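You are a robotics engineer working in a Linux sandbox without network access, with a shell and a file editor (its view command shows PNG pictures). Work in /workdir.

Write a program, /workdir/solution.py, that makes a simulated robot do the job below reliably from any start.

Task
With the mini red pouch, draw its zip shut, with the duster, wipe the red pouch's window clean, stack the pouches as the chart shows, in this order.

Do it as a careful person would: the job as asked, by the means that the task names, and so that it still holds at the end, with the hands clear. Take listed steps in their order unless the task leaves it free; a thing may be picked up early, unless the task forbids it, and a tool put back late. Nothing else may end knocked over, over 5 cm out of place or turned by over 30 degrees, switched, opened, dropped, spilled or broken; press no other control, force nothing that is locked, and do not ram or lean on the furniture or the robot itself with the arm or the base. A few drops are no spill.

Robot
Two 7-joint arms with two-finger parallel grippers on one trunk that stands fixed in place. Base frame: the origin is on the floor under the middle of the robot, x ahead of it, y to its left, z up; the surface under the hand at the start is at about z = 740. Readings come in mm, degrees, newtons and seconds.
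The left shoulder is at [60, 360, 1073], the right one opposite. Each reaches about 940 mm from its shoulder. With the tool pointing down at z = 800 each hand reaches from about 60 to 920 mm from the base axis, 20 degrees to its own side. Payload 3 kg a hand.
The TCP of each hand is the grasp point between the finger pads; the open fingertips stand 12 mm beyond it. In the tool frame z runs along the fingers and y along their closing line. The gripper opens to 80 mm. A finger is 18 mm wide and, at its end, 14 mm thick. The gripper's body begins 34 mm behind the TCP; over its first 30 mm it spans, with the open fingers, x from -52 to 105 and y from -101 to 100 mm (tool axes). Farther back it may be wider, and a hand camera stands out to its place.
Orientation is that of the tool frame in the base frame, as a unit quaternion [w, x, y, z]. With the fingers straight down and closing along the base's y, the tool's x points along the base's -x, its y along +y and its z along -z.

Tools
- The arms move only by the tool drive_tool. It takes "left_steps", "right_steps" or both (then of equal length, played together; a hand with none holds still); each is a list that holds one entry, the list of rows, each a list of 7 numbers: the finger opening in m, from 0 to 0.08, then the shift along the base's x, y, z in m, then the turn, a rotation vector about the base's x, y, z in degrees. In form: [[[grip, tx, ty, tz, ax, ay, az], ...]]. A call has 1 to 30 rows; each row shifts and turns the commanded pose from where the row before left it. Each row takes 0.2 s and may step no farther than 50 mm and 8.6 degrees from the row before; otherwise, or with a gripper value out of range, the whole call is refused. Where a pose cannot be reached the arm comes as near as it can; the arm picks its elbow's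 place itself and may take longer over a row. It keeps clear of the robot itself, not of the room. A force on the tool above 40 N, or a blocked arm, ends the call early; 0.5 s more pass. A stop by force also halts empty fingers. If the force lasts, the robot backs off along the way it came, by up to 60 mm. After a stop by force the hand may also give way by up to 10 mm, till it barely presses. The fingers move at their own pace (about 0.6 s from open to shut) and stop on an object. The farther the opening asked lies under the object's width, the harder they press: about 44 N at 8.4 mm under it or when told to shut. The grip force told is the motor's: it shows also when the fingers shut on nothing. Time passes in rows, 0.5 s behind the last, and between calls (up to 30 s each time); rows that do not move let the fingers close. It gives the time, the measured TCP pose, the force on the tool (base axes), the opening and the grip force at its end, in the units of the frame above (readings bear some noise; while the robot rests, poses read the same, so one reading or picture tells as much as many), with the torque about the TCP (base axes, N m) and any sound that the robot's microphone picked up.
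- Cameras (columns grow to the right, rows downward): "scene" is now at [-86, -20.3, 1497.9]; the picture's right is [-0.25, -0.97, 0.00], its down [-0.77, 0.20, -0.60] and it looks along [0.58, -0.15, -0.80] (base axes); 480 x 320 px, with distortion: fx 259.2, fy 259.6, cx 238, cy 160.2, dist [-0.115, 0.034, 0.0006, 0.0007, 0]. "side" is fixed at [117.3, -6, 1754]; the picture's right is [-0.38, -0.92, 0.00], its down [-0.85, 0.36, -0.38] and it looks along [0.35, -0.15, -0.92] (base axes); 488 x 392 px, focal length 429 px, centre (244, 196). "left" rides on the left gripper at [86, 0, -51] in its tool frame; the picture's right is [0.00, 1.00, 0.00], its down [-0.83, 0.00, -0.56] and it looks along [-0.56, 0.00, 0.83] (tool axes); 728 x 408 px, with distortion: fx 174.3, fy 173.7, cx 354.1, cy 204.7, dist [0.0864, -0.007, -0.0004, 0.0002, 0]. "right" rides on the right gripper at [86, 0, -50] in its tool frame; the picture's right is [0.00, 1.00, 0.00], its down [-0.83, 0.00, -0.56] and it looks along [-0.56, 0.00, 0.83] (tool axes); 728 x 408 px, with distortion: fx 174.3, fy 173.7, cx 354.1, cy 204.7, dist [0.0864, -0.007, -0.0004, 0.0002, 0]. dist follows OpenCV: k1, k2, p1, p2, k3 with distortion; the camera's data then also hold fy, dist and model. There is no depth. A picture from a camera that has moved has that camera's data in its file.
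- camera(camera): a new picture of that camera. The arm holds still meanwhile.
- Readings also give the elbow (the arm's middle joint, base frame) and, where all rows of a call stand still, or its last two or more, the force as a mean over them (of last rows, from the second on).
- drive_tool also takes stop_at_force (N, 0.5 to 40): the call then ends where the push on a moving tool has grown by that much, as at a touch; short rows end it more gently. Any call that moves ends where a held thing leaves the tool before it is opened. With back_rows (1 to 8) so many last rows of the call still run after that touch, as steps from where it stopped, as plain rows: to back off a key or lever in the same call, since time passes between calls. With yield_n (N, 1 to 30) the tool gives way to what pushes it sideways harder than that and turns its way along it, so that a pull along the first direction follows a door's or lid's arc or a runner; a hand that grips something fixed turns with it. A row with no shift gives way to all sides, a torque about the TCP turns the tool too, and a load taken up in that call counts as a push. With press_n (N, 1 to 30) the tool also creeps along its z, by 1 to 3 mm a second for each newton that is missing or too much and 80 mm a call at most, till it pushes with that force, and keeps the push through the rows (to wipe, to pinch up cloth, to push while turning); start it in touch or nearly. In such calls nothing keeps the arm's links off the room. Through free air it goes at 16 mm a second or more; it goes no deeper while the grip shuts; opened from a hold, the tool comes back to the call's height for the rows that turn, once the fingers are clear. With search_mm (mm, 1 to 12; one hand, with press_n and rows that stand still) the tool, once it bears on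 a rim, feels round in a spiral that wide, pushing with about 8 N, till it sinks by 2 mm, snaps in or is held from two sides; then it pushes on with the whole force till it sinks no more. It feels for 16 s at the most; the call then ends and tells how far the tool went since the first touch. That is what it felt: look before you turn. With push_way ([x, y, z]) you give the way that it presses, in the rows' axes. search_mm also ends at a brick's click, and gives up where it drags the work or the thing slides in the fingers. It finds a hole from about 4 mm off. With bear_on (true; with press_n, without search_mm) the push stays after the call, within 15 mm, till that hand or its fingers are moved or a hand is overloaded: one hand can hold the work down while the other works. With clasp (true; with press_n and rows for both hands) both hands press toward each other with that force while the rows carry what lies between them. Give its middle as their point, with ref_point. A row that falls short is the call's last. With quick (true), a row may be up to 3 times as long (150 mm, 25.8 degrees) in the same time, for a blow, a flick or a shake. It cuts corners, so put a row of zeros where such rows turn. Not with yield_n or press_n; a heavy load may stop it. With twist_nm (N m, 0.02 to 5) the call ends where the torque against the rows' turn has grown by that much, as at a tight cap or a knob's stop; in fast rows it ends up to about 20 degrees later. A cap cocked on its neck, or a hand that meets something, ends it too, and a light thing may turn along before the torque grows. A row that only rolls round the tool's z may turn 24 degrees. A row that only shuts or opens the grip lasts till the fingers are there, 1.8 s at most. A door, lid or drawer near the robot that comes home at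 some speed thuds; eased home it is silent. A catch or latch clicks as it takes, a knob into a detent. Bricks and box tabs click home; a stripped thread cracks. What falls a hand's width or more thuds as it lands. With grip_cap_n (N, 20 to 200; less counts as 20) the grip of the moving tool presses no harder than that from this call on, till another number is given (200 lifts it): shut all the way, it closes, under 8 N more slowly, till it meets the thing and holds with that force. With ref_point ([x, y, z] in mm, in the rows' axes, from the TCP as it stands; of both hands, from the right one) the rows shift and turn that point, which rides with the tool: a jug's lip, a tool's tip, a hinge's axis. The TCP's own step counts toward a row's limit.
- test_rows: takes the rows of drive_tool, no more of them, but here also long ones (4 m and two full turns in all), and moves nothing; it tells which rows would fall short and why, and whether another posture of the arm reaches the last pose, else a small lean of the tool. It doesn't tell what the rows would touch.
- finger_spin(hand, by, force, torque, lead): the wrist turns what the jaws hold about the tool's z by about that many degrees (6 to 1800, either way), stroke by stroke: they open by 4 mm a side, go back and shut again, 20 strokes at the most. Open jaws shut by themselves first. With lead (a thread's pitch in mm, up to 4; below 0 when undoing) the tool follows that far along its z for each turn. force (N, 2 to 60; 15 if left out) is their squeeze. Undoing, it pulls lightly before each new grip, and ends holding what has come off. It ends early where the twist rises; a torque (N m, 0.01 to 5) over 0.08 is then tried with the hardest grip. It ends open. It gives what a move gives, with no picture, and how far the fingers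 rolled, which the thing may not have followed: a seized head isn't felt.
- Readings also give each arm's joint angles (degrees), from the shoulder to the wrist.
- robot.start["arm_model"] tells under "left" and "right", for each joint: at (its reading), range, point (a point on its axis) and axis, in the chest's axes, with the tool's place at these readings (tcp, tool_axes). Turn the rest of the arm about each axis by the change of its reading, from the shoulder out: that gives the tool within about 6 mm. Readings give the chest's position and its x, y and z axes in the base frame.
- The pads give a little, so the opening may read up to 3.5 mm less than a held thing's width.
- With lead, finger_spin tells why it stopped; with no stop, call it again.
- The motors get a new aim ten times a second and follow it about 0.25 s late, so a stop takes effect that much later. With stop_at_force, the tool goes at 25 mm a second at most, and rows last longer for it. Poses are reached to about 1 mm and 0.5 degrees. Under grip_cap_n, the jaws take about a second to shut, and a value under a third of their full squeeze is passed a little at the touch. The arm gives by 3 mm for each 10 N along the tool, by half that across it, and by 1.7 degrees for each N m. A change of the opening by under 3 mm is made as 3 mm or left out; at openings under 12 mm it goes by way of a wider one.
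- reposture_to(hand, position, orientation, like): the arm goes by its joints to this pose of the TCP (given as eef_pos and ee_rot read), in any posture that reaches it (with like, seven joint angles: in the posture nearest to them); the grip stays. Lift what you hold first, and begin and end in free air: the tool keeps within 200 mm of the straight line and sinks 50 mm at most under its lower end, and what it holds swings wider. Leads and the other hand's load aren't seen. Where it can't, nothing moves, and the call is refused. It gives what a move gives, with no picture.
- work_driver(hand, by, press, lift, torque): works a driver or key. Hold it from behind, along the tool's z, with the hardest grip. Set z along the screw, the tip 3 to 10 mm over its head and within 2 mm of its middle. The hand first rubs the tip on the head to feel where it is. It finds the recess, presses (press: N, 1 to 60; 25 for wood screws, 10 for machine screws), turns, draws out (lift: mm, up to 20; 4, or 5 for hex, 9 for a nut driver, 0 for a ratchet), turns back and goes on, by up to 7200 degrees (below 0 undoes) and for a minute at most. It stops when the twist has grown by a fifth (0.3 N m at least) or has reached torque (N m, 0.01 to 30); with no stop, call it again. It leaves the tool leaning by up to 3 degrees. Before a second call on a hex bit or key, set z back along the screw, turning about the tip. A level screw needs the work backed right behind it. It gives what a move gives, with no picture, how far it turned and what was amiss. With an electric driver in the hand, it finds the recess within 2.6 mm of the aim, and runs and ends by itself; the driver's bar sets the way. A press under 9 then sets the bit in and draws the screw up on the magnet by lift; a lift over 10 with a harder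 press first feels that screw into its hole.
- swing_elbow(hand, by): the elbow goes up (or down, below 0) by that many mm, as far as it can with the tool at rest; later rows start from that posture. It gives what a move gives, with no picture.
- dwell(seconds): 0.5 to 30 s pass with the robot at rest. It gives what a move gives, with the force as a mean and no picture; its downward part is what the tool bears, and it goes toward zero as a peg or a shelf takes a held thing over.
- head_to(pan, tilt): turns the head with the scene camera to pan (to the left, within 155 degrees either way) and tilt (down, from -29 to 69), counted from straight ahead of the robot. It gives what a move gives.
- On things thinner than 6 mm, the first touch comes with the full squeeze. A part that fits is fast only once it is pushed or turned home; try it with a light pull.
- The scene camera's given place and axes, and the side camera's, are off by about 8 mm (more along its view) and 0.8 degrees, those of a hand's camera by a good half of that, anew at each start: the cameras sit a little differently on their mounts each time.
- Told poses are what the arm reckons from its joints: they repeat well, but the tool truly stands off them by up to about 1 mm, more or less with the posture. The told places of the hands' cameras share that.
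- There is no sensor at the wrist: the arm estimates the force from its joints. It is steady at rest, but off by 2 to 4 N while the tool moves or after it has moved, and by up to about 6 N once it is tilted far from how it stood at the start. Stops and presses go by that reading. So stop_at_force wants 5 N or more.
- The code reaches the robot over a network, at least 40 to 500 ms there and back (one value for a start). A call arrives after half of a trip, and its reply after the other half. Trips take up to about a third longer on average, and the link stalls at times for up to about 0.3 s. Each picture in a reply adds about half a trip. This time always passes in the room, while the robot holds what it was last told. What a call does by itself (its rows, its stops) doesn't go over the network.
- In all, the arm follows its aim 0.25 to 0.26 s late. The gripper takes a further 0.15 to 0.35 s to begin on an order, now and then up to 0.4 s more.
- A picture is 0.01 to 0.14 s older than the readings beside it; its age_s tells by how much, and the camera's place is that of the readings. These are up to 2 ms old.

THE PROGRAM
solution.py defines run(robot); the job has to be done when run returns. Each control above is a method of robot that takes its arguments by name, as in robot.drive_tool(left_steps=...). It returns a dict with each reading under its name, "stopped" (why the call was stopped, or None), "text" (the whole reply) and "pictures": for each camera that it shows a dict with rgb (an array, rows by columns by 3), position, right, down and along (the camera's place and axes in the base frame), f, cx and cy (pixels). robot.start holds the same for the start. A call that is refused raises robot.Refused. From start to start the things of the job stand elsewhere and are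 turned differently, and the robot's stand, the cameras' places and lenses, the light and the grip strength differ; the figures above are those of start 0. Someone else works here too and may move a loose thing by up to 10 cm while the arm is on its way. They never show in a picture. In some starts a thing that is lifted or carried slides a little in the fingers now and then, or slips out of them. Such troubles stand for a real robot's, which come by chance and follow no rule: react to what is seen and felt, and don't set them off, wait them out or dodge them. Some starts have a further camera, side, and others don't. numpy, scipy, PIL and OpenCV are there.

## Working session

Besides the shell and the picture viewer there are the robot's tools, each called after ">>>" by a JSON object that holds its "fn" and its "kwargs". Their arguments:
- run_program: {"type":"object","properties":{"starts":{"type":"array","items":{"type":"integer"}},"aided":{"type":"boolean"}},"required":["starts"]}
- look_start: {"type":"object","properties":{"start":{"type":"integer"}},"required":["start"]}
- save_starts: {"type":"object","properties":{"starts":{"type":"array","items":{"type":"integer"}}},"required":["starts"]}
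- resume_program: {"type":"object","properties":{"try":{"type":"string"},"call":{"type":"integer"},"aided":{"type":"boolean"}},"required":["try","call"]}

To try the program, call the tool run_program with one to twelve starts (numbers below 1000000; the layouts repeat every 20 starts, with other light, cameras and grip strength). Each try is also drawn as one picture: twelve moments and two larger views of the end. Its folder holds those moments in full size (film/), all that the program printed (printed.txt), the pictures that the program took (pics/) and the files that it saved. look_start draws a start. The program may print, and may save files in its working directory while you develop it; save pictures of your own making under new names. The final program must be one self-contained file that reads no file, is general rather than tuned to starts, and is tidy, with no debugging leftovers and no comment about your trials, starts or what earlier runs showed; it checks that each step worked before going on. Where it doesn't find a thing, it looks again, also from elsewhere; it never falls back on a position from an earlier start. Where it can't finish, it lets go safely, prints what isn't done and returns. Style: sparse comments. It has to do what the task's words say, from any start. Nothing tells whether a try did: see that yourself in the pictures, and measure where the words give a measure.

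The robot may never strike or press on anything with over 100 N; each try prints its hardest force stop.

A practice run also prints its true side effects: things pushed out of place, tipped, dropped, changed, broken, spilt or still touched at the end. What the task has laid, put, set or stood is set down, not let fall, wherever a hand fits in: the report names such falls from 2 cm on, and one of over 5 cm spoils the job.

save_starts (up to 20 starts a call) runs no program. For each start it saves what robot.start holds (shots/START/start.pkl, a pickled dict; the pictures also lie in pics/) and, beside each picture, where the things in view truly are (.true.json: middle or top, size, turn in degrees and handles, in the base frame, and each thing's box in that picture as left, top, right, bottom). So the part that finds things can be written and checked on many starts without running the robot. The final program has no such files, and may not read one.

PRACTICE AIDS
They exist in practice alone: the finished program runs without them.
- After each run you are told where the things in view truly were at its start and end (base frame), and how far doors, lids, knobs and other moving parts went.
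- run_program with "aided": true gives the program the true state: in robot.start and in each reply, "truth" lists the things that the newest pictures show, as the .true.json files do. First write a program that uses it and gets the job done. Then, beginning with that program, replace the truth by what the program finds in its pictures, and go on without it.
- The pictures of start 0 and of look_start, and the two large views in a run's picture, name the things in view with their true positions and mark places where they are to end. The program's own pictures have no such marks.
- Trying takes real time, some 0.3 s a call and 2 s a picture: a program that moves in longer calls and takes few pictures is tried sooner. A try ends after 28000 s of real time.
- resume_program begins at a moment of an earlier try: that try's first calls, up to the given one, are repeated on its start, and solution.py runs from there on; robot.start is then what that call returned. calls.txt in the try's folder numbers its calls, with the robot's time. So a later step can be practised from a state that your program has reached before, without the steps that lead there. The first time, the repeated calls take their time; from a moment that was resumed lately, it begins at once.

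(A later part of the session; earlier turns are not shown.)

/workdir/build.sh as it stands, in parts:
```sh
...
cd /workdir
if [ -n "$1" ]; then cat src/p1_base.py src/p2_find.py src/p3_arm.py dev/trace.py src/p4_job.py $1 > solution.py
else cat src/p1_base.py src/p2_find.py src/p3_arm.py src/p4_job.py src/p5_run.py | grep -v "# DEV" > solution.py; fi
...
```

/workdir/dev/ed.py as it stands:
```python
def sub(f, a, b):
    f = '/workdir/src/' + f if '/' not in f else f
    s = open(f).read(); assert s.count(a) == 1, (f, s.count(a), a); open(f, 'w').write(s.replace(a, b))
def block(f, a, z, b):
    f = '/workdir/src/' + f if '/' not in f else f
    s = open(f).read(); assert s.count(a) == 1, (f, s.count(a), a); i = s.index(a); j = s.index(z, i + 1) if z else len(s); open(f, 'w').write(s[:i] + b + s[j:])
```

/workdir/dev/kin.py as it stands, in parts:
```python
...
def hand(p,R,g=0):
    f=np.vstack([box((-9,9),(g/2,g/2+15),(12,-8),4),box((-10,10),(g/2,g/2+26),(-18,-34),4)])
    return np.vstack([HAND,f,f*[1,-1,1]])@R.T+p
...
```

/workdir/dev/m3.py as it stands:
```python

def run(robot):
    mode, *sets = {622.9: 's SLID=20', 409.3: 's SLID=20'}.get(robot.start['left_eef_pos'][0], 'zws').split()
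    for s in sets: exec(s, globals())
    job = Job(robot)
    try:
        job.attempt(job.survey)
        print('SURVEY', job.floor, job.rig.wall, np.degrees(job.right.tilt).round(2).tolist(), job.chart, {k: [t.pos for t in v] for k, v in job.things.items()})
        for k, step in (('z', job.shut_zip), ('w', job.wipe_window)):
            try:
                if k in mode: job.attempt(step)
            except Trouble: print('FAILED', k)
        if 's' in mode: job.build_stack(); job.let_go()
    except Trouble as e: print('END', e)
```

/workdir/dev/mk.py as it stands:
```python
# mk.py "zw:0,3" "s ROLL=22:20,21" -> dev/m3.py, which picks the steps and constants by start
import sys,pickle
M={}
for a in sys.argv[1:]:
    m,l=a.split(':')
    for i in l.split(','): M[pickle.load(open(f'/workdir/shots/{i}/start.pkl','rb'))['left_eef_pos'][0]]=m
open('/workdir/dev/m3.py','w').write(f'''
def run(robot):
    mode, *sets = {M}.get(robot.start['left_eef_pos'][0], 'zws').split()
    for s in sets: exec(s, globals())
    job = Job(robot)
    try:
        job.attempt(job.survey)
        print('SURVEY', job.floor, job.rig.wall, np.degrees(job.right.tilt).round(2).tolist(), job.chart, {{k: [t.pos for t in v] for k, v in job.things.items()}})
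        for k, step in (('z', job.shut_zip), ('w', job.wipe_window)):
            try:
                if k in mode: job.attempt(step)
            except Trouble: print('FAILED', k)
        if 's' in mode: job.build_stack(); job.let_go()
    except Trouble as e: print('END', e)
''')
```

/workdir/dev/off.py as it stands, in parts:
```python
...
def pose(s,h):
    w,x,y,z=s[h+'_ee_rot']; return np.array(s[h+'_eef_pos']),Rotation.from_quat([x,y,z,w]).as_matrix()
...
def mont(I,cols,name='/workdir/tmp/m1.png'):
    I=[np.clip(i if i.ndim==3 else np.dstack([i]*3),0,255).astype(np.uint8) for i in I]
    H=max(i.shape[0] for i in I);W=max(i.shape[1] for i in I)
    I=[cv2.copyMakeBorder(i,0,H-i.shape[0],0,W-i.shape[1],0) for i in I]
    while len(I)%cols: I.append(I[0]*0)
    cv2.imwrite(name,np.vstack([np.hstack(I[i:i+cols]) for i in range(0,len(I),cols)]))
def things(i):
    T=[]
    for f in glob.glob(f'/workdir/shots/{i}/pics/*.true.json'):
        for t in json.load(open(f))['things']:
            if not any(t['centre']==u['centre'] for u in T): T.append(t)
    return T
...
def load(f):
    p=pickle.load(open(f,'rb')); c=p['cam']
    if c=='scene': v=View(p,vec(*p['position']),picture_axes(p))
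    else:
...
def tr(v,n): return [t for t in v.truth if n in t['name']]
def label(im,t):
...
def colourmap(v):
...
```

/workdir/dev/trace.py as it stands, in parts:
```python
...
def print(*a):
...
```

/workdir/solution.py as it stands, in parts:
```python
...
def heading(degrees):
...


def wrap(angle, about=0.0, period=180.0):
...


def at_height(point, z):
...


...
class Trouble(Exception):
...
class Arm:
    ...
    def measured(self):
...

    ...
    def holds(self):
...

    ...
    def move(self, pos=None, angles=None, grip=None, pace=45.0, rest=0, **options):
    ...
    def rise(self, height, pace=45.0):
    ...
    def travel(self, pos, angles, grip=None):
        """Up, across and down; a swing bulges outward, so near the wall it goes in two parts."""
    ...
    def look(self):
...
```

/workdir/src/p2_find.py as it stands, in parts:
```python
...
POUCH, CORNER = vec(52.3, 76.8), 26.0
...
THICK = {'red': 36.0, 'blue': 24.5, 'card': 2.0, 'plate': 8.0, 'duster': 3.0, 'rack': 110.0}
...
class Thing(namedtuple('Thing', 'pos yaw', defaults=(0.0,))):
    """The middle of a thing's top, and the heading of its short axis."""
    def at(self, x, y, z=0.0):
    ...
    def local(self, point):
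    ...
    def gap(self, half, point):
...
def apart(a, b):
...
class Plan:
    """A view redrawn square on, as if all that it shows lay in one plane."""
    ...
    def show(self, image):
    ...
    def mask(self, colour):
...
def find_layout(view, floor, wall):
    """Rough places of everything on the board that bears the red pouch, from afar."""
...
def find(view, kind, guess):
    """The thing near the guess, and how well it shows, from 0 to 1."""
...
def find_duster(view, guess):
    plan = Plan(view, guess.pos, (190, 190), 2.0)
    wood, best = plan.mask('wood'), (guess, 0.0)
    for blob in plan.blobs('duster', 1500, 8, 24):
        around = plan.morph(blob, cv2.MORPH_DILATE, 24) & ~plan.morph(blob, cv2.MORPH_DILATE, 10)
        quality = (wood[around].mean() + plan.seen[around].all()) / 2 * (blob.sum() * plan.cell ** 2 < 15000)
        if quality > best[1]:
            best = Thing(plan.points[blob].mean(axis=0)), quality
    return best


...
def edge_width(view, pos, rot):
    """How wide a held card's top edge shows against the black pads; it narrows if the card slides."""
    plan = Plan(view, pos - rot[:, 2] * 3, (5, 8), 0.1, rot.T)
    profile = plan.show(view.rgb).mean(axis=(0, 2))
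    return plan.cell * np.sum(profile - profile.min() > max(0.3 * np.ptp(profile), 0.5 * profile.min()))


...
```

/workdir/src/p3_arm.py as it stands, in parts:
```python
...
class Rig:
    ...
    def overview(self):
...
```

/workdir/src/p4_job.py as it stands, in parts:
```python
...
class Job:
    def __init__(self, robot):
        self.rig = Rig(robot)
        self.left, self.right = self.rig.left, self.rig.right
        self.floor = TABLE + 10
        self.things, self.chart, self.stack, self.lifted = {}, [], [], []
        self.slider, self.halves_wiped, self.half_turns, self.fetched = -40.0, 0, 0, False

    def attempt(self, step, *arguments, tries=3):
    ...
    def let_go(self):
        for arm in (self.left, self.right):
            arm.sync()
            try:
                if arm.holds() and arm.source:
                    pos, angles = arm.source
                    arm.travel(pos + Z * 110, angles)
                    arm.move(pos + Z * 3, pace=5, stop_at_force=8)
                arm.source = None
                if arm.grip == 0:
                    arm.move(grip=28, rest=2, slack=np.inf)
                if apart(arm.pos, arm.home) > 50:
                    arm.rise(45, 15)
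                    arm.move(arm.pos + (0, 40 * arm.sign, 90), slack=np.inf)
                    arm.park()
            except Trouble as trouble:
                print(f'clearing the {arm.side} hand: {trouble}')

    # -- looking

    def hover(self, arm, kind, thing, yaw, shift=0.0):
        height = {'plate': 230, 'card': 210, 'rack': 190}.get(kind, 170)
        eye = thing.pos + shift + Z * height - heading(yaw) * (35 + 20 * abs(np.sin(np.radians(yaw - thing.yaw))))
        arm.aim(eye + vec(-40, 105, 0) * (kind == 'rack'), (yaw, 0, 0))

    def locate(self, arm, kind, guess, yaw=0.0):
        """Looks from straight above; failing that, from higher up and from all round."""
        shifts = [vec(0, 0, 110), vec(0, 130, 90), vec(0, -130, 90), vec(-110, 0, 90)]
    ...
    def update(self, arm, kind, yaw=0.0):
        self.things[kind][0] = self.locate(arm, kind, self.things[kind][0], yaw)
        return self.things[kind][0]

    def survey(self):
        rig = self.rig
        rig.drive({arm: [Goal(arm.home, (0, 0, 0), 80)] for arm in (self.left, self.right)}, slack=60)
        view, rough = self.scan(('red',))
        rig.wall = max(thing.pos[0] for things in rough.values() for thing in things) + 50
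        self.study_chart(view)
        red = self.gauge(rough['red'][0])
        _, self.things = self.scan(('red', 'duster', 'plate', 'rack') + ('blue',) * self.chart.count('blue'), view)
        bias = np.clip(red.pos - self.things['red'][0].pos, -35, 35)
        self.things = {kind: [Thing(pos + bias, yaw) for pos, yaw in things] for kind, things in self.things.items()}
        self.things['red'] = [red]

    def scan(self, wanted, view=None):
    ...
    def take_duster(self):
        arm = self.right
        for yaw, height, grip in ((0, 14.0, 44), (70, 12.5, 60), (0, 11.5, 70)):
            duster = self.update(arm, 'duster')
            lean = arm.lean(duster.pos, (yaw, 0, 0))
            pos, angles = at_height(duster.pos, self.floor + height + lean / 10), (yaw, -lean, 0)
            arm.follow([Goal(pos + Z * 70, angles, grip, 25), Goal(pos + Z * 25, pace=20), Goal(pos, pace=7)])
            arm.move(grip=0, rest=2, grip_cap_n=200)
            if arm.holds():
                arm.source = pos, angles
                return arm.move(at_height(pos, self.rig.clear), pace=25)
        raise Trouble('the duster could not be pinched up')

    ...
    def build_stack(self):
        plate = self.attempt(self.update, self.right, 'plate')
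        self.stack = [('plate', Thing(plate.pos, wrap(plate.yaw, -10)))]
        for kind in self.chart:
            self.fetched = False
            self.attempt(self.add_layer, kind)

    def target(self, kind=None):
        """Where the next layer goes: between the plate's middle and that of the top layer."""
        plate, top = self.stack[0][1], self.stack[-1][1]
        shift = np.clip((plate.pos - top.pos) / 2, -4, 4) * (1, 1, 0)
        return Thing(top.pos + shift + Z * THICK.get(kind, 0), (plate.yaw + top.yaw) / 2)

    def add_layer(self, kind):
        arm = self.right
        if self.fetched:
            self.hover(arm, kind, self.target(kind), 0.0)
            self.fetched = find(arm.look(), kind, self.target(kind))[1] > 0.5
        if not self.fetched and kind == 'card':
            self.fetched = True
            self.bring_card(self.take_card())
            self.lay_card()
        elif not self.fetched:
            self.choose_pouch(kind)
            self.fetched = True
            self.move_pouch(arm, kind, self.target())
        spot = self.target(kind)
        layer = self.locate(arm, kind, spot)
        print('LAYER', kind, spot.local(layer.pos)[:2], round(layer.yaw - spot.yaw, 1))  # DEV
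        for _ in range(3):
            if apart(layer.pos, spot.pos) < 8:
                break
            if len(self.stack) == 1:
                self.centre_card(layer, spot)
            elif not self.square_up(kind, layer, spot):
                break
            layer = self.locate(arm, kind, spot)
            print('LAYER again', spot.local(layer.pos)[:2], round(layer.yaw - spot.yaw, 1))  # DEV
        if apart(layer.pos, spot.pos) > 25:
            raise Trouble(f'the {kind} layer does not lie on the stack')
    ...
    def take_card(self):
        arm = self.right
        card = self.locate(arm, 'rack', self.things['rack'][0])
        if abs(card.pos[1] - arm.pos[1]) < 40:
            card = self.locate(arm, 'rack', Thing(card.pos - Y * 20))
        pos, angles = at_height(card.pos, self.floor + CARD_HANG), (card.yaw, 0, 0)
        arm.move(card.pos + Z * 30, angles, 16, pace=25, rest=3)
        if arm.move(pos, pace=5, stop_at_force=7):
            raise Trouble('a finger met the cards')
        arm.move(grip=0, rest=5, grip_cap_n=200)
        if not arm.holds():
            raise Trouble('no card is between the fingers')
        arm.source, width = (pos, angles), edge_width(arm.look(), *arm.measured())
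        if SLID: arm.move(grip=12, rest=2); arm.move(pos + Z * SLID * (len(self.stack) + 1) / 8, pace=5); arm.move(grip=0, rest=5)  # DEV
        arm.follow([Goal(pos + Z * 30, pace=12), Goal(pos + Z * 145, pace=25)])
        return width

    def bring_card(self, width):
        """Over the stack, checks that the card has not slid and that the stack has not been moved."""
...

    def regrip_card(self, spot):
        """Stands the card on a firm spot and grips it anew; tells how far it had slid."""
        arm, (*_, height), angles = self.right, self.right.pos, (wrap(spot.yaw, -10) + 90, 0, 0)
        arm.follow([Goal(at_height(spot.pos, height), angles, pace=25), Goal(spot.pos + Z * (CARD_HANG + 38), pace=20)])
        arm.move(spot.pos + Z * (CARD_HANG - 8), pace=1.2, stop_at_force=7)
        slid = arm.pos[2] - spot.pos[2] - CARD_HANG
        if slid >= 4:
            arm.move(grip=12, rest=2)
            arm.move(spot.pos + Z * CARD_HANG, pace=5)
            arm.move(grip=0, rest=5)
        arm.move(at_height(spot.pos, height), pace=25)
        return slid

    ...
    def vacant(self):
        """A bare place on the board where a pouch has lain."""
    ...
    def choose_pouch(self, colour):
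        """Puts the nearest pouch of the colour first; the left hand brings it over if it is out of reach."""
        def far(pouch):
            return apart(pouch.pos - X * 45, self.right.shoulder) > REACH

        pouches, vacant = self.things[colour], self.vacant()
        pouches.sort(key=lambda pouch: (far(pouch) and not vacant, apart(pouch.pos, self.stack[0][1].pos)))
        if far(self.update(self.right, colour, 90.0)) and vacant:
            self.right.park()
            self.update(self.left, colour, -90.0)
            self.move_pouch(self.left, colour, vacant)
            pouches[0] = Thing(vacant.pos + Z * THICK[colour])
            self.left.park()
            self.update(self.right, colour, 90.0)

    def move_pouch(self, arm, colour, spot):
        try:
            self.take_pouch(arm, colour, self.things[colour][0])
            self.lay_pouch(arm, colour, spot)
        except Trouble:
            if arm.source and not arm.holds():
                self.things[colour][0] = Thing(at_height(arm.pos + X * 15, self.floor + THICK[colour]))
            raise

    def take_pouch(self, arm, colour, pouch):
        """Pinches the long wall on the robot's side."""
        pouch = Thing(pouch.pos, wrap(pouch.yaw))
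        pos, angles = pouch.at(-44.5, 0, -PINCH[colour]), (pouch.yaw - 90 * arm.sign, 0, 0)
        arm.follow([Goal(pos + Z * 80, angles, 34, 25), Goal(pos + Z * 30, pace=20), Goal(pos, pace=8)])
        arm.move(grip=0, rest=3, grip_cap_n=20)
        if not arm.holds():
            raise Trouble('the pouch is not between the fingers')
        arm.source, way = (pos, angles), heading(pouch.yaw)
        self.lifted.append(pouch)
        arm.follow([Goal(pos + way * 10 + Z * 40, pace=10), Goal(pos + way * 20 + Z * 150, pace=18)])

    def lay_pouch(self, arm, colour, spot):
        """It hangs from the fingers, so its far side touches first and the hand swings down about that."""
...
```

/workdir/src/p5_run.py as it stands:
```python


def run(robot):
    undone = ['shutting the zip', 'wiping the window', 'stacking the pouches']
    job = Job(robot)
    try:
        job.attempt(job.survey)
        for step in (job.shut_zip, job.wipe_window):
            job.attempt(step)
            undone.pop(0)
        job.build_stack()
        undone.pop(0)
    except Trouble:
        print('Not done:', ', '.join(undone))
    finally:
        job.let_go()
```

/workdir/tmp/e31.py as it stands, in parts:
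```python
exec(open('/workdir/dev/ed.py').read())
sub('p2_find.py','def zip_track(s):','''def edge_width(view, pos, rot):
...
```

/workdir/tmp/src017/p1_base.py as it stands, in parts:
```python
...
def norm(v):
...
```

```bash
cd /workdir; grep -vE "^ +T " runs/023_start33/trace.txt | head -24 | cut -c1-330; for d in runs/023_start*; do echo ${d#runs/023_} $(grep -E "^LAYER|^END|^add_layer" $d/trace.txt | sed -E 's/LAYER //; s/card/c/; s/blue/b/; /width/!s/\.[0-9]?//g; s/width/w/' | tr '\n' ';' | sed -E 's/ +/ /g; s/\[ /[/g; s/ \]/]/g' | cut -c1-460); done
```

```text
[1] t=4.3 r=6 survey l [ 420.6  578.3 1020.3] a=[0 0 0] e=1.8 F=[-0.6  0.1 -0.1] o=80.1 g=0.1 q=[ -4 -20 -27 146 -11  53 -22]
[1] t=4.3 r=6 survey r [ 420.3 -580.2 1020. ] a=[0 0 0] e=0.4 F=[-1.7  0.4 -0.6] o=80.1 g=0.1 q=[-25 -18  -6 146  -3  52 -29]
[2] pic scene survey.scan.overview
[3] t=6.6 r=10 survey.study_chart.swing l [ 768.9  208.6 1132.8] a=[ 0 30  0] e=2.1 F=[-1.1  1.  -0.9] o=80.1 g=0.0 q=[ 26  16 -15  99  -4  36  16]
[4] pic left survey.study_chart
[5] t=8.1 r=13 survey.study_chart.swing l [ 774.1  107.9 1132.7] a=[ 0 30  0] e=77.2 F=[-0.7  8.4 -0.3] o=80.1 g=0.1 q=[ 36  23 -18  89  -4  40  24] STOP stopped (left hand): the force on the tool passed its limit at 40 N (the readings are from after the stop); the commanded pose is now the measured one
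survey: stopped (left hand): the force on the tool passed its limit at 40 N (the readings are from after the stop); the commanded pose is now the measured one
[6] t=9.2 r=15 let_go.rise l [ 774.6  108.3 1175.4] a=[ 1 30  1] e=2.4 F=[-0.6  4.2 -3.7] o=80.1 g=0.1 q=[ 36  22 -18  84  -4  47  23]
[7] t=11.2 r=17 let_go l [ 774.1  146.3 1266.9] a=[ 1 29  1] e=2.5 F=[-1.   1.1  0.1] o=80.1 g=0.1 q=[ 32  20 -18  74  -3  59  18]
[8] t=14.8 r=23 let_go.park.swing l [ 420.2  580.  1020.6] a=[0 0 0] e=0.6 F=[-1.1 -0.4 -1. ] o=80.1 g=0.1 q=[-32 -18   0 146   0  52 -32]
[9] t=15.5 r=24 survey l [ 420.2  579.5 1020.3] a=[0 0 0] e=0.6 F=[-1.4 -0.6 -0.8] o=80.1 g=0.0 q=[-32 -18   0 146   0  52 -32]
[9] t=15.5 r=24 survey r [ 420.4 -579.7 1019.9] a=[0 0 0] e=0.5 F=[-1.1  0.4 -0.9] o=80.1 g=0.1 q=[-25 -18  -6 146  -3  52 -29]
[10] pic scene survey.scan.overview
[11] t=18.0 r=28 survey.study_chart.swing l [ 622.6  189.7 1132.2] a=[ 0 30  0] e=0.9 F=[-1.4  1.7 -0.9] o=80.1 g=0.2 q=[ 17  -8   1 128 -17  32  30]
[12] pic left survey.study_chart
[13] t=20.5 r=33 survey.study_chart.swing l [ 622.6   11.7 1132.4] a=[ 0 30  0] e=1.4 F=[-0.7  0.3 -0.6] o=80.1 g=0.0 q=[ 47   6 -13 110 -23  41  49]
[14] pic left survey.study_chart
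    >> crossing [ 794.6   95.  1029.1]
[15] t=23.1 r=37 survey.study_chart.swing l [ 725.9   94.8 1007.1] a=[ 0 45  0] e=0.7 F=[-1.6  0.5 -1.3] o=80.1 g=0.0 q=[ 54  26 -37 113 -35   4  60]
[16] pic left survey.study_chart
    >> read_chart ['card', 'blue', 'card', 'blue', 'card', 'blue', 'card', 'red']
[17] t=26.4 r=44 study_chart.park.swing l [ 419.9  580.5 1020.5] a=[0 0 0] e=0.7 F=[-0.4 -0.4 -0.6] o=80.1 g=0.0 q=[-32 -18   0 146   0  52 -32]
[18] t=28.8 r=48 gauge.locate.swing r [ 559.4 -148.3  906.2] a=[0 0 0] e=0.7 F=[-1.4 -0.2 -0.8] o=80.1 g=0.0 q=[ 28  13  -5 129   2  38  22]
[19] pic right survey.gauge.locate
start30 w 4.5 7.1;c [-20 1] 0;again [-3 -0] 0;b [1 0] 3;w 4.2 7.1;c [-26 1] -1;again [-0 0] -1;b [-0 -0] -1;w 6.2 7.0;c [-19 3] 0;again [1 3] -0;b [-0 1] 1;w 6.2 7.1;c [-23 0] 2;again [-1 0] -0;red [-5 -3] -1;
start33 w 3.6 3.1;c [7 1] -1;b [2 -0] -1;w 3.5 2.5;w 3.5 3.6;c [-22 -0] 1;again [0 0] -0;b [-1 -0] -1;w 3.6 2.3;w 3.6 3.6;c [-21 0] -0;again [0 0] 0;b [-1 -1] -0;w 3.6 0.0;w 3.6 3.5;c [-18 -0] 0;again [0 -3] -0;red [0 -0] 0;
start34 w 4.4 3.7;w 4.4 4.3;c [-1 0] -0;b [1 -0] 0;w 4.4 3.3;w 4.4 4.2;c [-22 -0] -1;again [-0 0] 0;b [-2 -2] -0;w 4.6 2.6;w 4.6 4.3;c [-21 -3] -1;again [0 -1] 0;b [0 -1] 1;w 4.8 0.0;w 4.8 4.3;c [-13 -0] 0;again [-0 -3] -0;red [-1 -0] 0;
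start35 w 3.9 5.5;c [-0 -1] 0;b [1 -1] -0;w 4.1 5.5;c [-21 -3] -1;again [1 -1] -0;b [-0 -1] 0;w 4.5 5.6;c [-24 0] -0;again [1 0] 0;b [-5 0] -0;w 5.1 5.5;c [-28 -0] 0;again [-0 1] 0;red [-4 -1] -1;
start36 w 4.9 4.7;c [-31 3] 1;again [-1 0] -0;b [2 -1] -0;w 5.5 4.8;c [-24 2] -0;again [1 1] -0;b [0 -1] -0;w 5.0 4.8;c [-20 3] -1;again [0 3] -0;b [-1 -0] 0;w 5.1 4.7;c [-19 -0] -2;again [-0 -1] -0;red [-2 -1] -2;
start37 w 3.5 3.8;c [5 -2] 0;b [1 -0] 0;w 3.7 3.8;c [-19 -0] 0;again [1 -0] 0;b [-2 0] -0;w 3.7 3.8;c [-20 -0] -0;again [0 1] 0;b [-2 -1] 0;w 3.7 3.8;c [-17 -0] -0;again [0 -0] 0;red [-4 0] -1;
start38 w 4.2 4.4;c [-32 0] 1;again [1 0] 0;b [1 -1] 0;w 4.4 3.5;w 4.4 4.6;c [-21 -2] 0;again [0 -2] 0;b [-0 -0] -0;w 4.2 4.4;c [-9 -1] -2;again [0 -0] 0;b [-1 0] 0;w 4.5 4.5;c [-21 0] -1;again [0 1] 0;red [-2 0] -1;
start39 w 5.2 1.9;w 5.2 5.5;c [-26 -1] 0;again [-1 -0] -0;b [1 -1] 0;w 5.5 5.2;c [-33 -0] -6;again [-0 8] 0;again [0 1] 0;b [-1 -0] -1;w 5.6 5.1;c [-26 2] -3;again [1 2] -0;b [-4 0] -1;w 5.7 5.3;c [-23 2] -1;again [-1 2] 1;red [-5 -0] -1;
start40 w 5.5 4.6;c [-31 -2] 0;again [0 0] -0;b [1 -0] -0;w 5.8 4.2;c [-18 -0] 0;again [0 -0] 0;b [0 -1] -0;w 5.8 3.8;c [-22 -0] -0;again [1 1] 0;b [-3 -1] -0;w 6.1 3.9;c [-23 -4] 0;again [0 -2] 1;red [-3 -1] -1;
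start41 w 4.8 4.2;c [-25 0] 2;again [-1 0] 0;b [1 -0] -0;w 4.5 4.3;c [-22 -0] 0;again [-0 -1] 0;b [-2 -0] -0;w 4.6 4.3;c [-19 -0] -1;again [-0 -0] 0;b [1 -0] -0;w 4.6 4.4;c [-19 1] -1;again [-2 2] 0;red [-6 0] -1;
```

```bash
cd /workdir && cat > tmp/w5.py <<'E'
exec(open('/workdir/dev/off.py').read())
BX=[455,505,605,505,655,555,555,555,455,655,605,605,555,555,505,505,605,505,605,605]
v=load('runs/023_start33/002_survey.scan.overview.pkl'); L=find_layout(v,750,np.inf); print({k:[t.pos for t in x] for k,x in L.items()})
I=[cv2.resize(v.rgb[...,::-1],None,fx=1.5,fy=1.5),cv2.resize(colourmap(v),None,fx=1.5,fy=1.5,interpolation=0)]; mont(I,2)
seen=set();o=[]
for f in sorted(glob.glob('runs/0*_start*/002_*overview.pkl'))[::-1]:
    s=int(f.split('start')[1].split('/')[0])
    if s in seen: continue
    seen.add(s); L=find_layout(load(f),750,np.inf); bx=BX[s%20]
    o.append([s]+[max([t.pos[0]-bx for t in L.get(k,[])],default=np.nan) for k in ('red','blue','plate','rack','duster')])
o=np.array(o); print(len(o),np.nanmin(o,0),np.nanmax(o,0),np.isnan(o).sum(0)); print(o[np.nanmax(o[:,1:],1)>135])
E
python tmp/w5.py
cat > tmp/c12.py <<'E'
exec(open('/workdir/dev/off.py').read())
def prof(f):
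    v=load(f); pos,rot=pose(v.p['read'],'right')
    c=min(tr(v,'packing card'),key=lambda t:norm(t['centre']-pos))
    return Plan(v,pos-rot[:,2]*3,(5,8),0.1,rot.T).show(v.rgb).mean(axis=(0,2)),((c['centre']-pos)@rot)[2]-32
import matplotlib; matplotlib.use('Agg')
E
python - <<'E'
exec(open('/workdir/tmp/c12.py').read().split('import matplotlib')[0])
import os; os.chdir('/workdir'); I=[];D=[]
for d in sorted(glob.glob('runs/023_start*')):
    im=np.zeros((170,330,3),np.uint8)
    for f in sorted(glob.glob(d+'/*take_card.pkl')+glob.glob(d+'/*bring_card.pkl')):
        p,s=prof(f); ref='take' in f
        if ref: r=p
        else: D.append((d[-2:],r,p,s))
        cv2.polylines(im,[np.c_[np.arange(len(p))*2,170-p].astype(np.int32)],False,(0,255,0) if ref else (0,0,255) if s>3 else (255,255,255))
    I.append(label(im,d[-7:]))
mont(I,5,'/workdir/tmp/m2.png'); pickle.dump(D,open('tmp/prof.pkl','wb'))
E
```

```text
{'red': [array([ 510., -148.,  786.])], 'blue': [array([690. , 162.5, 774.5]), array([693. , -29.5, 774.5]), array([511.5, 135.5, 774.5])], 'duster': [array([ 499.5, -376. ,  753. ])], 'plate': [array([852., -76., 758.])], 'rack': [array([ 706.5, -479.5,  860. ])]}
39 [   0.   -92.5   80.    63.5   54.  -105.5] [ 41.  -45.  138.  297.  151.5 -55.5] [0 1 1 1 1 1]
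[[  39.    -66.5   106.    251.5   109.    -78.5 ]
 [  38.    -86.     91.    232.     89.5   -98.  ]
 [  36.    -77.4   101.5   245.5   101.5   -87.5 ]
 [  35.    -86.5    84.5   225.5    87.5   -95.5 ]
 [  33.    -45.    138.    297.    151.5   -55.5 ]
 [  31.    -81.5    91.    241.    100.    -95.  ]
 [  26.    -78.     93.74  241.5   103.1   -85.5 ]
 [  24.    -56.5   119.    275.    134.    -70.  ]
 [  23.    -55.    126.5   171.5   138.5   -64.  ]
 [  22.    -62.    110.5   269.88  130.    -71.  ]
 [  21.    -86.5    81.5   155.     87.5   -95.5 ]
 [   9.    -74.5   104.    243.5   104.    -94.  ]
 [  14.    -61.    116.    264.5   122.    -74.5 ]
 [  10.    -92.     83.5   230.5    83.5  -105.5 ]
 [   1.    -65.5   113.    189.5   117.5   -74.91]
 [   7.    -79.5    91.5   241.5    94.5   -93.  ]
 [   2.    -59.    122.5   274.    127.    -72.5 ]
 [  11.    -71.    104.5   256.    115.    -86.  ]
 [   4.    -61.    116.    260.    117.5   -76.  ]
 [  16.    -65.    107.5   251.5   112.    -75.5 ]]/workdir/tmp/w5.py:11: RuntimeWarning: All-NaN slice encountered
  o=np.array(o); print(len(o),np.nanmin(o,0),np.nanmax(o,0),np.isnan(o).sum(0)); print(o[np.nanmax(o[:,1:],1)>135])
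```

View /workdir/tmp/m1.png

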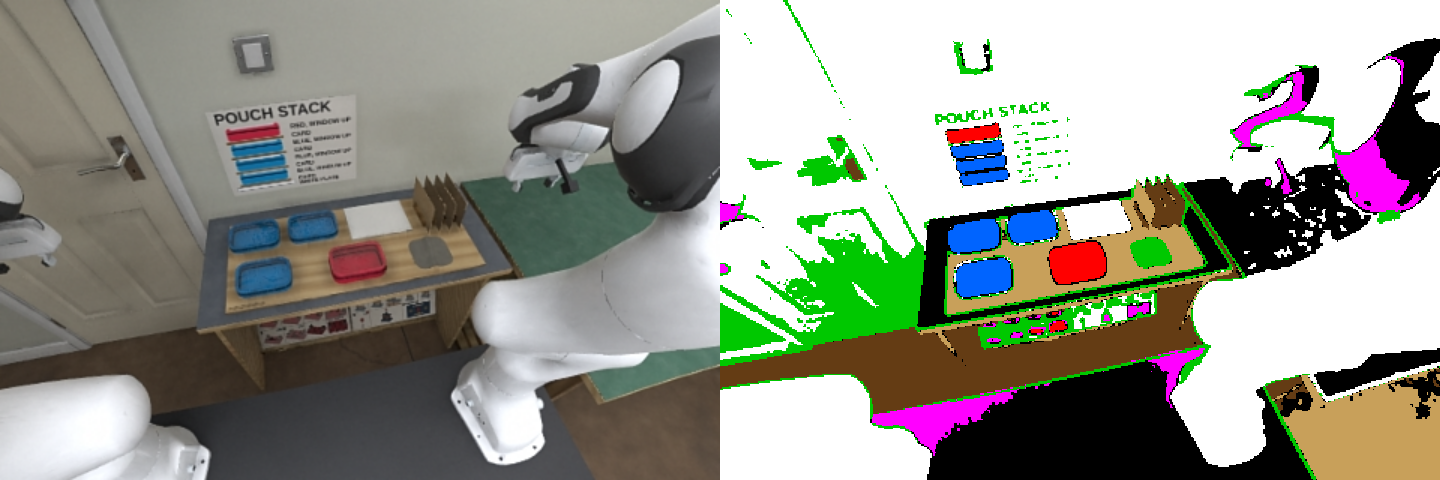

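View /workdir/tmp/m2.png

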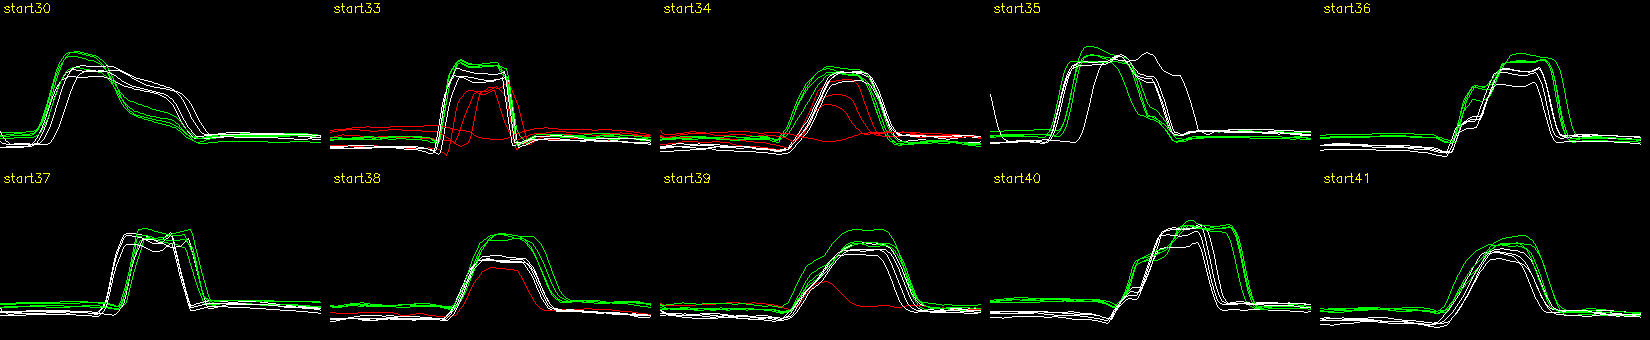

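```bash
cd /workdir && python - <<'E'
import pickle,numpy as np
D=pickle.load(open('tmp/prof.pkl','rb'))
def A(p): return np.interp(p,(p.min()+0.2*np.ptp(p),p.max()),(0,1)).sum()*.1*(p.max()>1.8*p.min())
def B(p): return np.maximum(p-1.3*np.median(p),0).sum()*.1
def C(p): return np.interp(p/np.percentile(p,30),(1.3,max(2.2,p.max()/np.percentile(p,30))),(0,1)).sum()*.1
for f in (A,B,C):
    good=[];bad=[]
    for s in sorted({d[0] for d in D}):
        R=[d for d in D if d[0]==s]; ref=f([d for d in R if d[3]<3][0][2])
        for d in R: (good if d[3]<3 else bad).append((round(d[3]),round(f(d[2])/ref,2)))
    g=sorted(float(x[1]) for x in good); print(f.__name__,g[:4],g[-3:],[(a,float(b)) for a,b in sorted(bad)])
E
python - <<'E'
import cv2,numpy as np
I=[]
for s in (4,9):
    im=cv2.imread(f'/workdir/shots/{s}/pics/000_scene.png'); I.append(cv2.resize(im[130:260,120:340],None,fx=3.5,fy=3.5,interpolation=cv2.INTER_CUBIC))
cv2.imwrite('/workdir/tmp/m1.png',np.hstack(I))
E
```

```text
A [0.92, 0.92, 0.94, 0.95] [1.03, 1.04, 1.04] [(4, 0.85), (5, 0.83), (6, 0.76), (10, 0.62), (10, 0.84), (15, 0.6), (15, 0.74), (18, 0.48), (20, 0.0), (20, 0.0)]
B [0.8100000023841858, 0.8600000143051147, 0.8600000143051147, 0.8799999952316284] [1.0700000524520874, 1.0800000429153442, 1.0800000429153442] [(4, 0.6600000262260437), (5, 0.7300000190734863), (6, 0.550000011920929), (10, 0.38999998569488525), (10, 0.44999998807907104), (15, 0.17000000178813934), (15, 0.25), (18, 0.07999999821186066), (20, 0.0), (20, 0.0)]
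C [0.92, 0.92, 0.94, 0.95] [1.04, 1.04, 1.06] [(4, 0.79), (5, 0.79), (6, 0.71), (10, 0.58), (10, 0.62), (15, 0.29), (15, 0.46), (18, 0.15), (20, 0.0), (20, 0.0)]
```

View /workdir/tmp/m1.png

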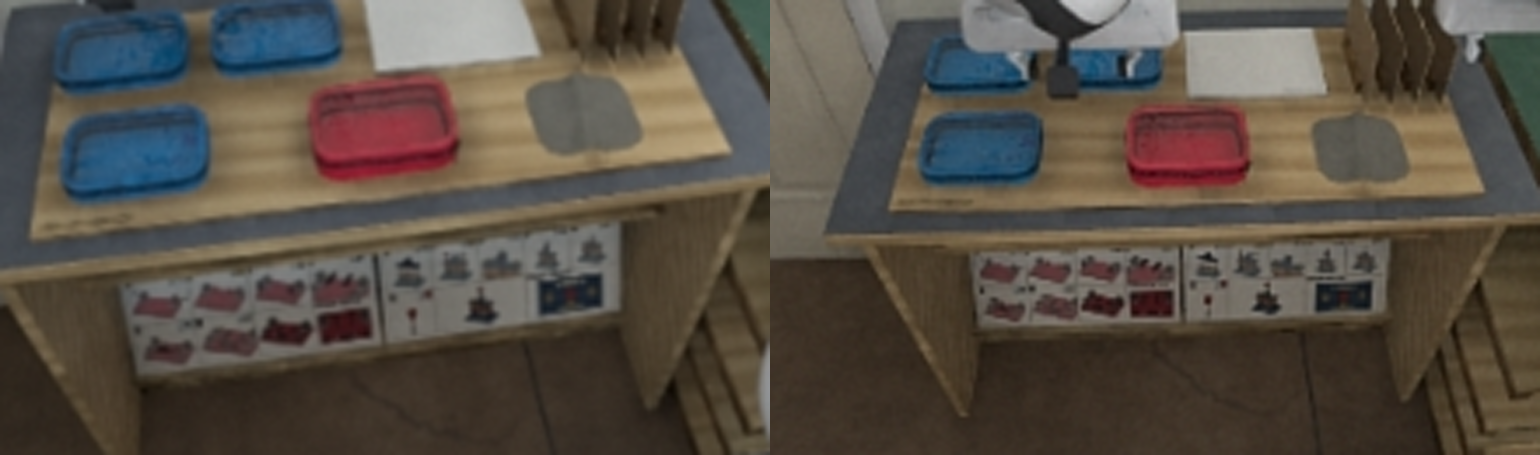

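```bash
cd /workdir && cp -r src tmp/src023 && cat > tmp/e32.py <<'E'
exec(open('/workdir/dev/ed.py').read())
sub('p2_find.py','''    return plan.cell * np.sum(profile - profile.min() > max(0.3 * np.ptp(profile), 0.5 * profile.min()))
''','''    profile = profile / max(np.percentile(profile, 30), 1)
    return plan.cell * np.interp(profile, (1.3, max(2.2, profile.max())), (0, 1)).sum()
''')
sub('p2_find.py',"wood, best = plan.mask('wood'), (guess, 0.0)","ground, best = plan.mask('wood') + 0.4 * plan.mask('red'), (guess, 0.0)")
sub('p2_find.py',"(wood[around].mean()","(ground[around].mean()")
sub('p4_job.py',"rig.wall = max(thing.pos[0] for things in rough.values() for thing in things) + 50",
    "rig.wall = max(pouch.pos[0] for pouch in rough['red'] + rough['blue']) + 50")
sub('p4_job.py',"self.scan(('red',))","self.scan(('red', 'blue'))")
block('p4_job.py','''                if arm.holds() and arm.source:''','''                if arm.grip == 0:''','''                if arm.source:
                    self.put_back(arm)
''')
sub('p4_job.py','''    # -- looking
''','''    def put_back(self, arm):
        """Returns the load to where it was taken; if it has been lost, it will be sought under the hand."""
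        (kind, pos, angles), arm.source = arm.source, None
        if arm.holds():
            arm.rise(max(self.rig.clear + 75 - arm.pos[2], 0), 20)
            arm.travel(at_height(pos, arm.pos[2]), angles)
            arm.move(pos + Z * 3, pace=5, stop_at_force=8)
        elif kind != 'card':
            self.things[kind][0] = Thing(at_height(arm.pos, self.floor + THICK[kind]))

    # -- looking
''')
sub('p4_job.py','''        pos, angles = arm.source
        arm.travel(pos + Z * 65''','''        _, pos, angles = arm.source
        arm.travel(pos + Z * 65''')
sub('p4_job.py','''            pos, angles = at_height(duster.pos, self.floor + height + lean / 10), (yaw, -lean, 0)
''','''            height += lean / 10 + (THICK['red'] - 2) * (self.things['red'][0].gap(POUCH, duster.pos) == 0)
            pos, angles = at_height(duster.pos, self.floor + height), (yaw, -lean, 0)
''')
sub('p4_job.py','''                arm.source = pos, angles
                return arm.move''','''                self.duster_place = arm.source = self.duster_place or ('duster', pos, angles)
                return arm.move''')
sub('p4_job.py',"        self.slider, self.halves_wiped, self.half_turns, self.fetched = -40.0, 0, 0, False\n",
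"""        self.slider, self.duster_place, self.halves_wiped, self.half_turns = -40.0, None, 0, 0
        self.fetched, self.card_width = False, np.inf
""")
sub('p4_job.py',"arm.source, width = (pos, angles), edge_width(arm.look(), *arm.measured())","arm.source = 'card', pos, angles")
block('p4_job.py','''        return width

    def bring_card(''','    def regrip_card(','''
    def bring_card(self):
        """Over the stack, checks that the card has not slid; the first card, felt on the plate, sets the measure."""
        arm = self.right
        for _ in range(4):
            kind, top = self.stack[-1]
            arm.travel(at_height(top.at(0, 30), max(arm.pos[2], top.pos[2] + 145)), (top.yaw + 90, 0, 0))
            view = arm.look()
            if self.stack_moved(view):
                continue
            width, firm = edge_width(view, *arm.measured()), top if kind == 'plate' else self.vacant()
            if width > 0.87 * self.card_width or not firm:
                return
            if self.regrip_card(firm) < 4:
                self.card_width = width
                return
        raise Trouble('the card does not stay put in the fingers')

    def stack_moved(self, view):
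        kind, top = self.stack[-1]
        seen, quality = find(view, kind, top)
        if quality < 0.4:
            return False
        moved = apart(seen.pos, top.pos) > 20
        if moved:
            self.stack = [(name, Thing(seen.at(*top.local(layer.pos)), layer.yaw + seen.yaw - top.yaw))
                          for name, layer in self.stack]
        self.stack[-1] = kind, seen
        return moved

''')
sub('p4_job.py','''            self.fetched = True
            self.bring_card(self.take_card())
''','''            self.take_card()
            self.fetched = True
            self.bring_card()
''')
sub('p4_job.py','''            self.fetched = find(arm.look(), kind, self.target(kind))[1] > 0.5
''','''            layer, quality = find(arm.look(), kind, self.target(kind))
            self.fetched = quality > 0.5 and apart(layer.pos, self.target().pos) < 80
''')
sub('p4_job.py',"            if apart(layer.pos, spot.pos) < 8:\n","            if not 8 < apart(layer.pos, spot.pos) < 85:\n")
sub('p4_job.py',"(plate.yaw + top.yaw) / 2)","plate.yaw)")
sub('p4_job.py','''"""Where the next layer goes: between the plate's middle and that of the top layer."""''','''"""Where the next layer goes: on the top one, a little toward the plate's middle."""''')
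block('p4_job.py','    def move_pouch(','    def take_pouch(','')
sub('p4_job.py','''            self.fetched = True
            self.move_pouch(arm, kind, self.target())
''','''            self.take_pouch(arm, kind)
            self.fetched = True
            self.lay_pouch(arm, kind, self.target())
''')
sub('p4_job.py','''            self.move_pouch(self.left, colour, vacant)
''','''            self.take_pouch(self.left, colour)
            self.lay_pouch(self.left, colour, vacant)
''')
sub('p4_job.py',"def take_pouch(self, arm, colour, pouch):","def take_pouch(self, arm, colour):")
sub('p4_job.py',"        pouch = Thing(pouch.pos, wrap(pouch.yaw))\n","        pouch = self.things[colour][0]\n")
sub('p4_job.py','''        self.things[kind][0] = self.locate(arm, kind, self.things[kind][0], yaw)
''','''        thing = self.locate(arm, kind, self.things[kind][0], yaw)
        self.things[kind][0] = Thing(thing.pos, wrap(thing.yaw, -10))
''')
sub('p4_job.py','''        plate = self.attempt(self.update, self.right, 'plate')
        self.stack = [('plate', Thing(plate.pos, wrap(plate.yaw, -10)))]
''','''        self.stack = [('plate', self.attempt(self.update, self.right, 'plate'))]
''')
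sub('p4_job.py',"arm.source, way = (pos, angles), heading(pouch.yaw)","arm.source, way = (colour, pos, angles), heading(pouch.yaw)")
sub('p4_job.py',"arm, (*_, height), angles = self.right, self.right.pos, (wrap(spot.yaw, -10) + 90, 0, 0)","arm, height, angles = self.right, self.right.pos[2], (spot.yaw + 90, 0, 0)")
E
python tmp/e32.py && python dev/mk.py && ./build.sh dev/m3.py && for s in 0 9; do python dev/mock.py $s | grep -E 'mock time|Error|line |END|FAILED'; done; ./build.sh; grep -n "DEV\|SLID\|ROLL\|FOOT" solution.py; awk 'length>120' solution.py; wc -l solution.py
```

```text
mock time 494.9999999999875 pictures 40
@84 END not all things of the job were found
mock time 109.00000000000023 pictures 30
            arm.follow([Goal(), Goal(), Goal(at_height(spot.at(*offset), arm.pos[2]), (spot.yaw, 0, 0), pace=3), Goal()],
1104 solution.py
```

```bash
cd /workdir && ls && wc -l src/*.py solution.py && cat build.sh && awk 'length>120{print FILENAME": "FNR}' src/*.py
```

```text
build.sh
dev
pics
runs
shots
solution.py
src
start0
tmp
   122 src/p1_base.py
   262 src/p2_find.py
   199 src/p3_arm.py
   509 src/p4_job.py
    16 src/p5_run.py
  1104 solution.py
  2212 total
#!/bin/bash
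# build.sh [main]: with a main file a traced build, else the clean one
cd /workdir
if [ -n "$1" ]; then cat src/p1_base.py src/p2_find.py src/p3_arm.py dev/trace.py src/p4_job.py $1 > solution.py
else cat src/p1_base.py src/p2_find.py src/p3_arm.py src/p4_job.py src/p5_run.py | grep -v "# DEV" > solution.py; fi
python -c "import ast;ast.parse(open('/workdir/solution.py').read())"
src/p4_job.py: 391
src/p4_job.py: 461
```

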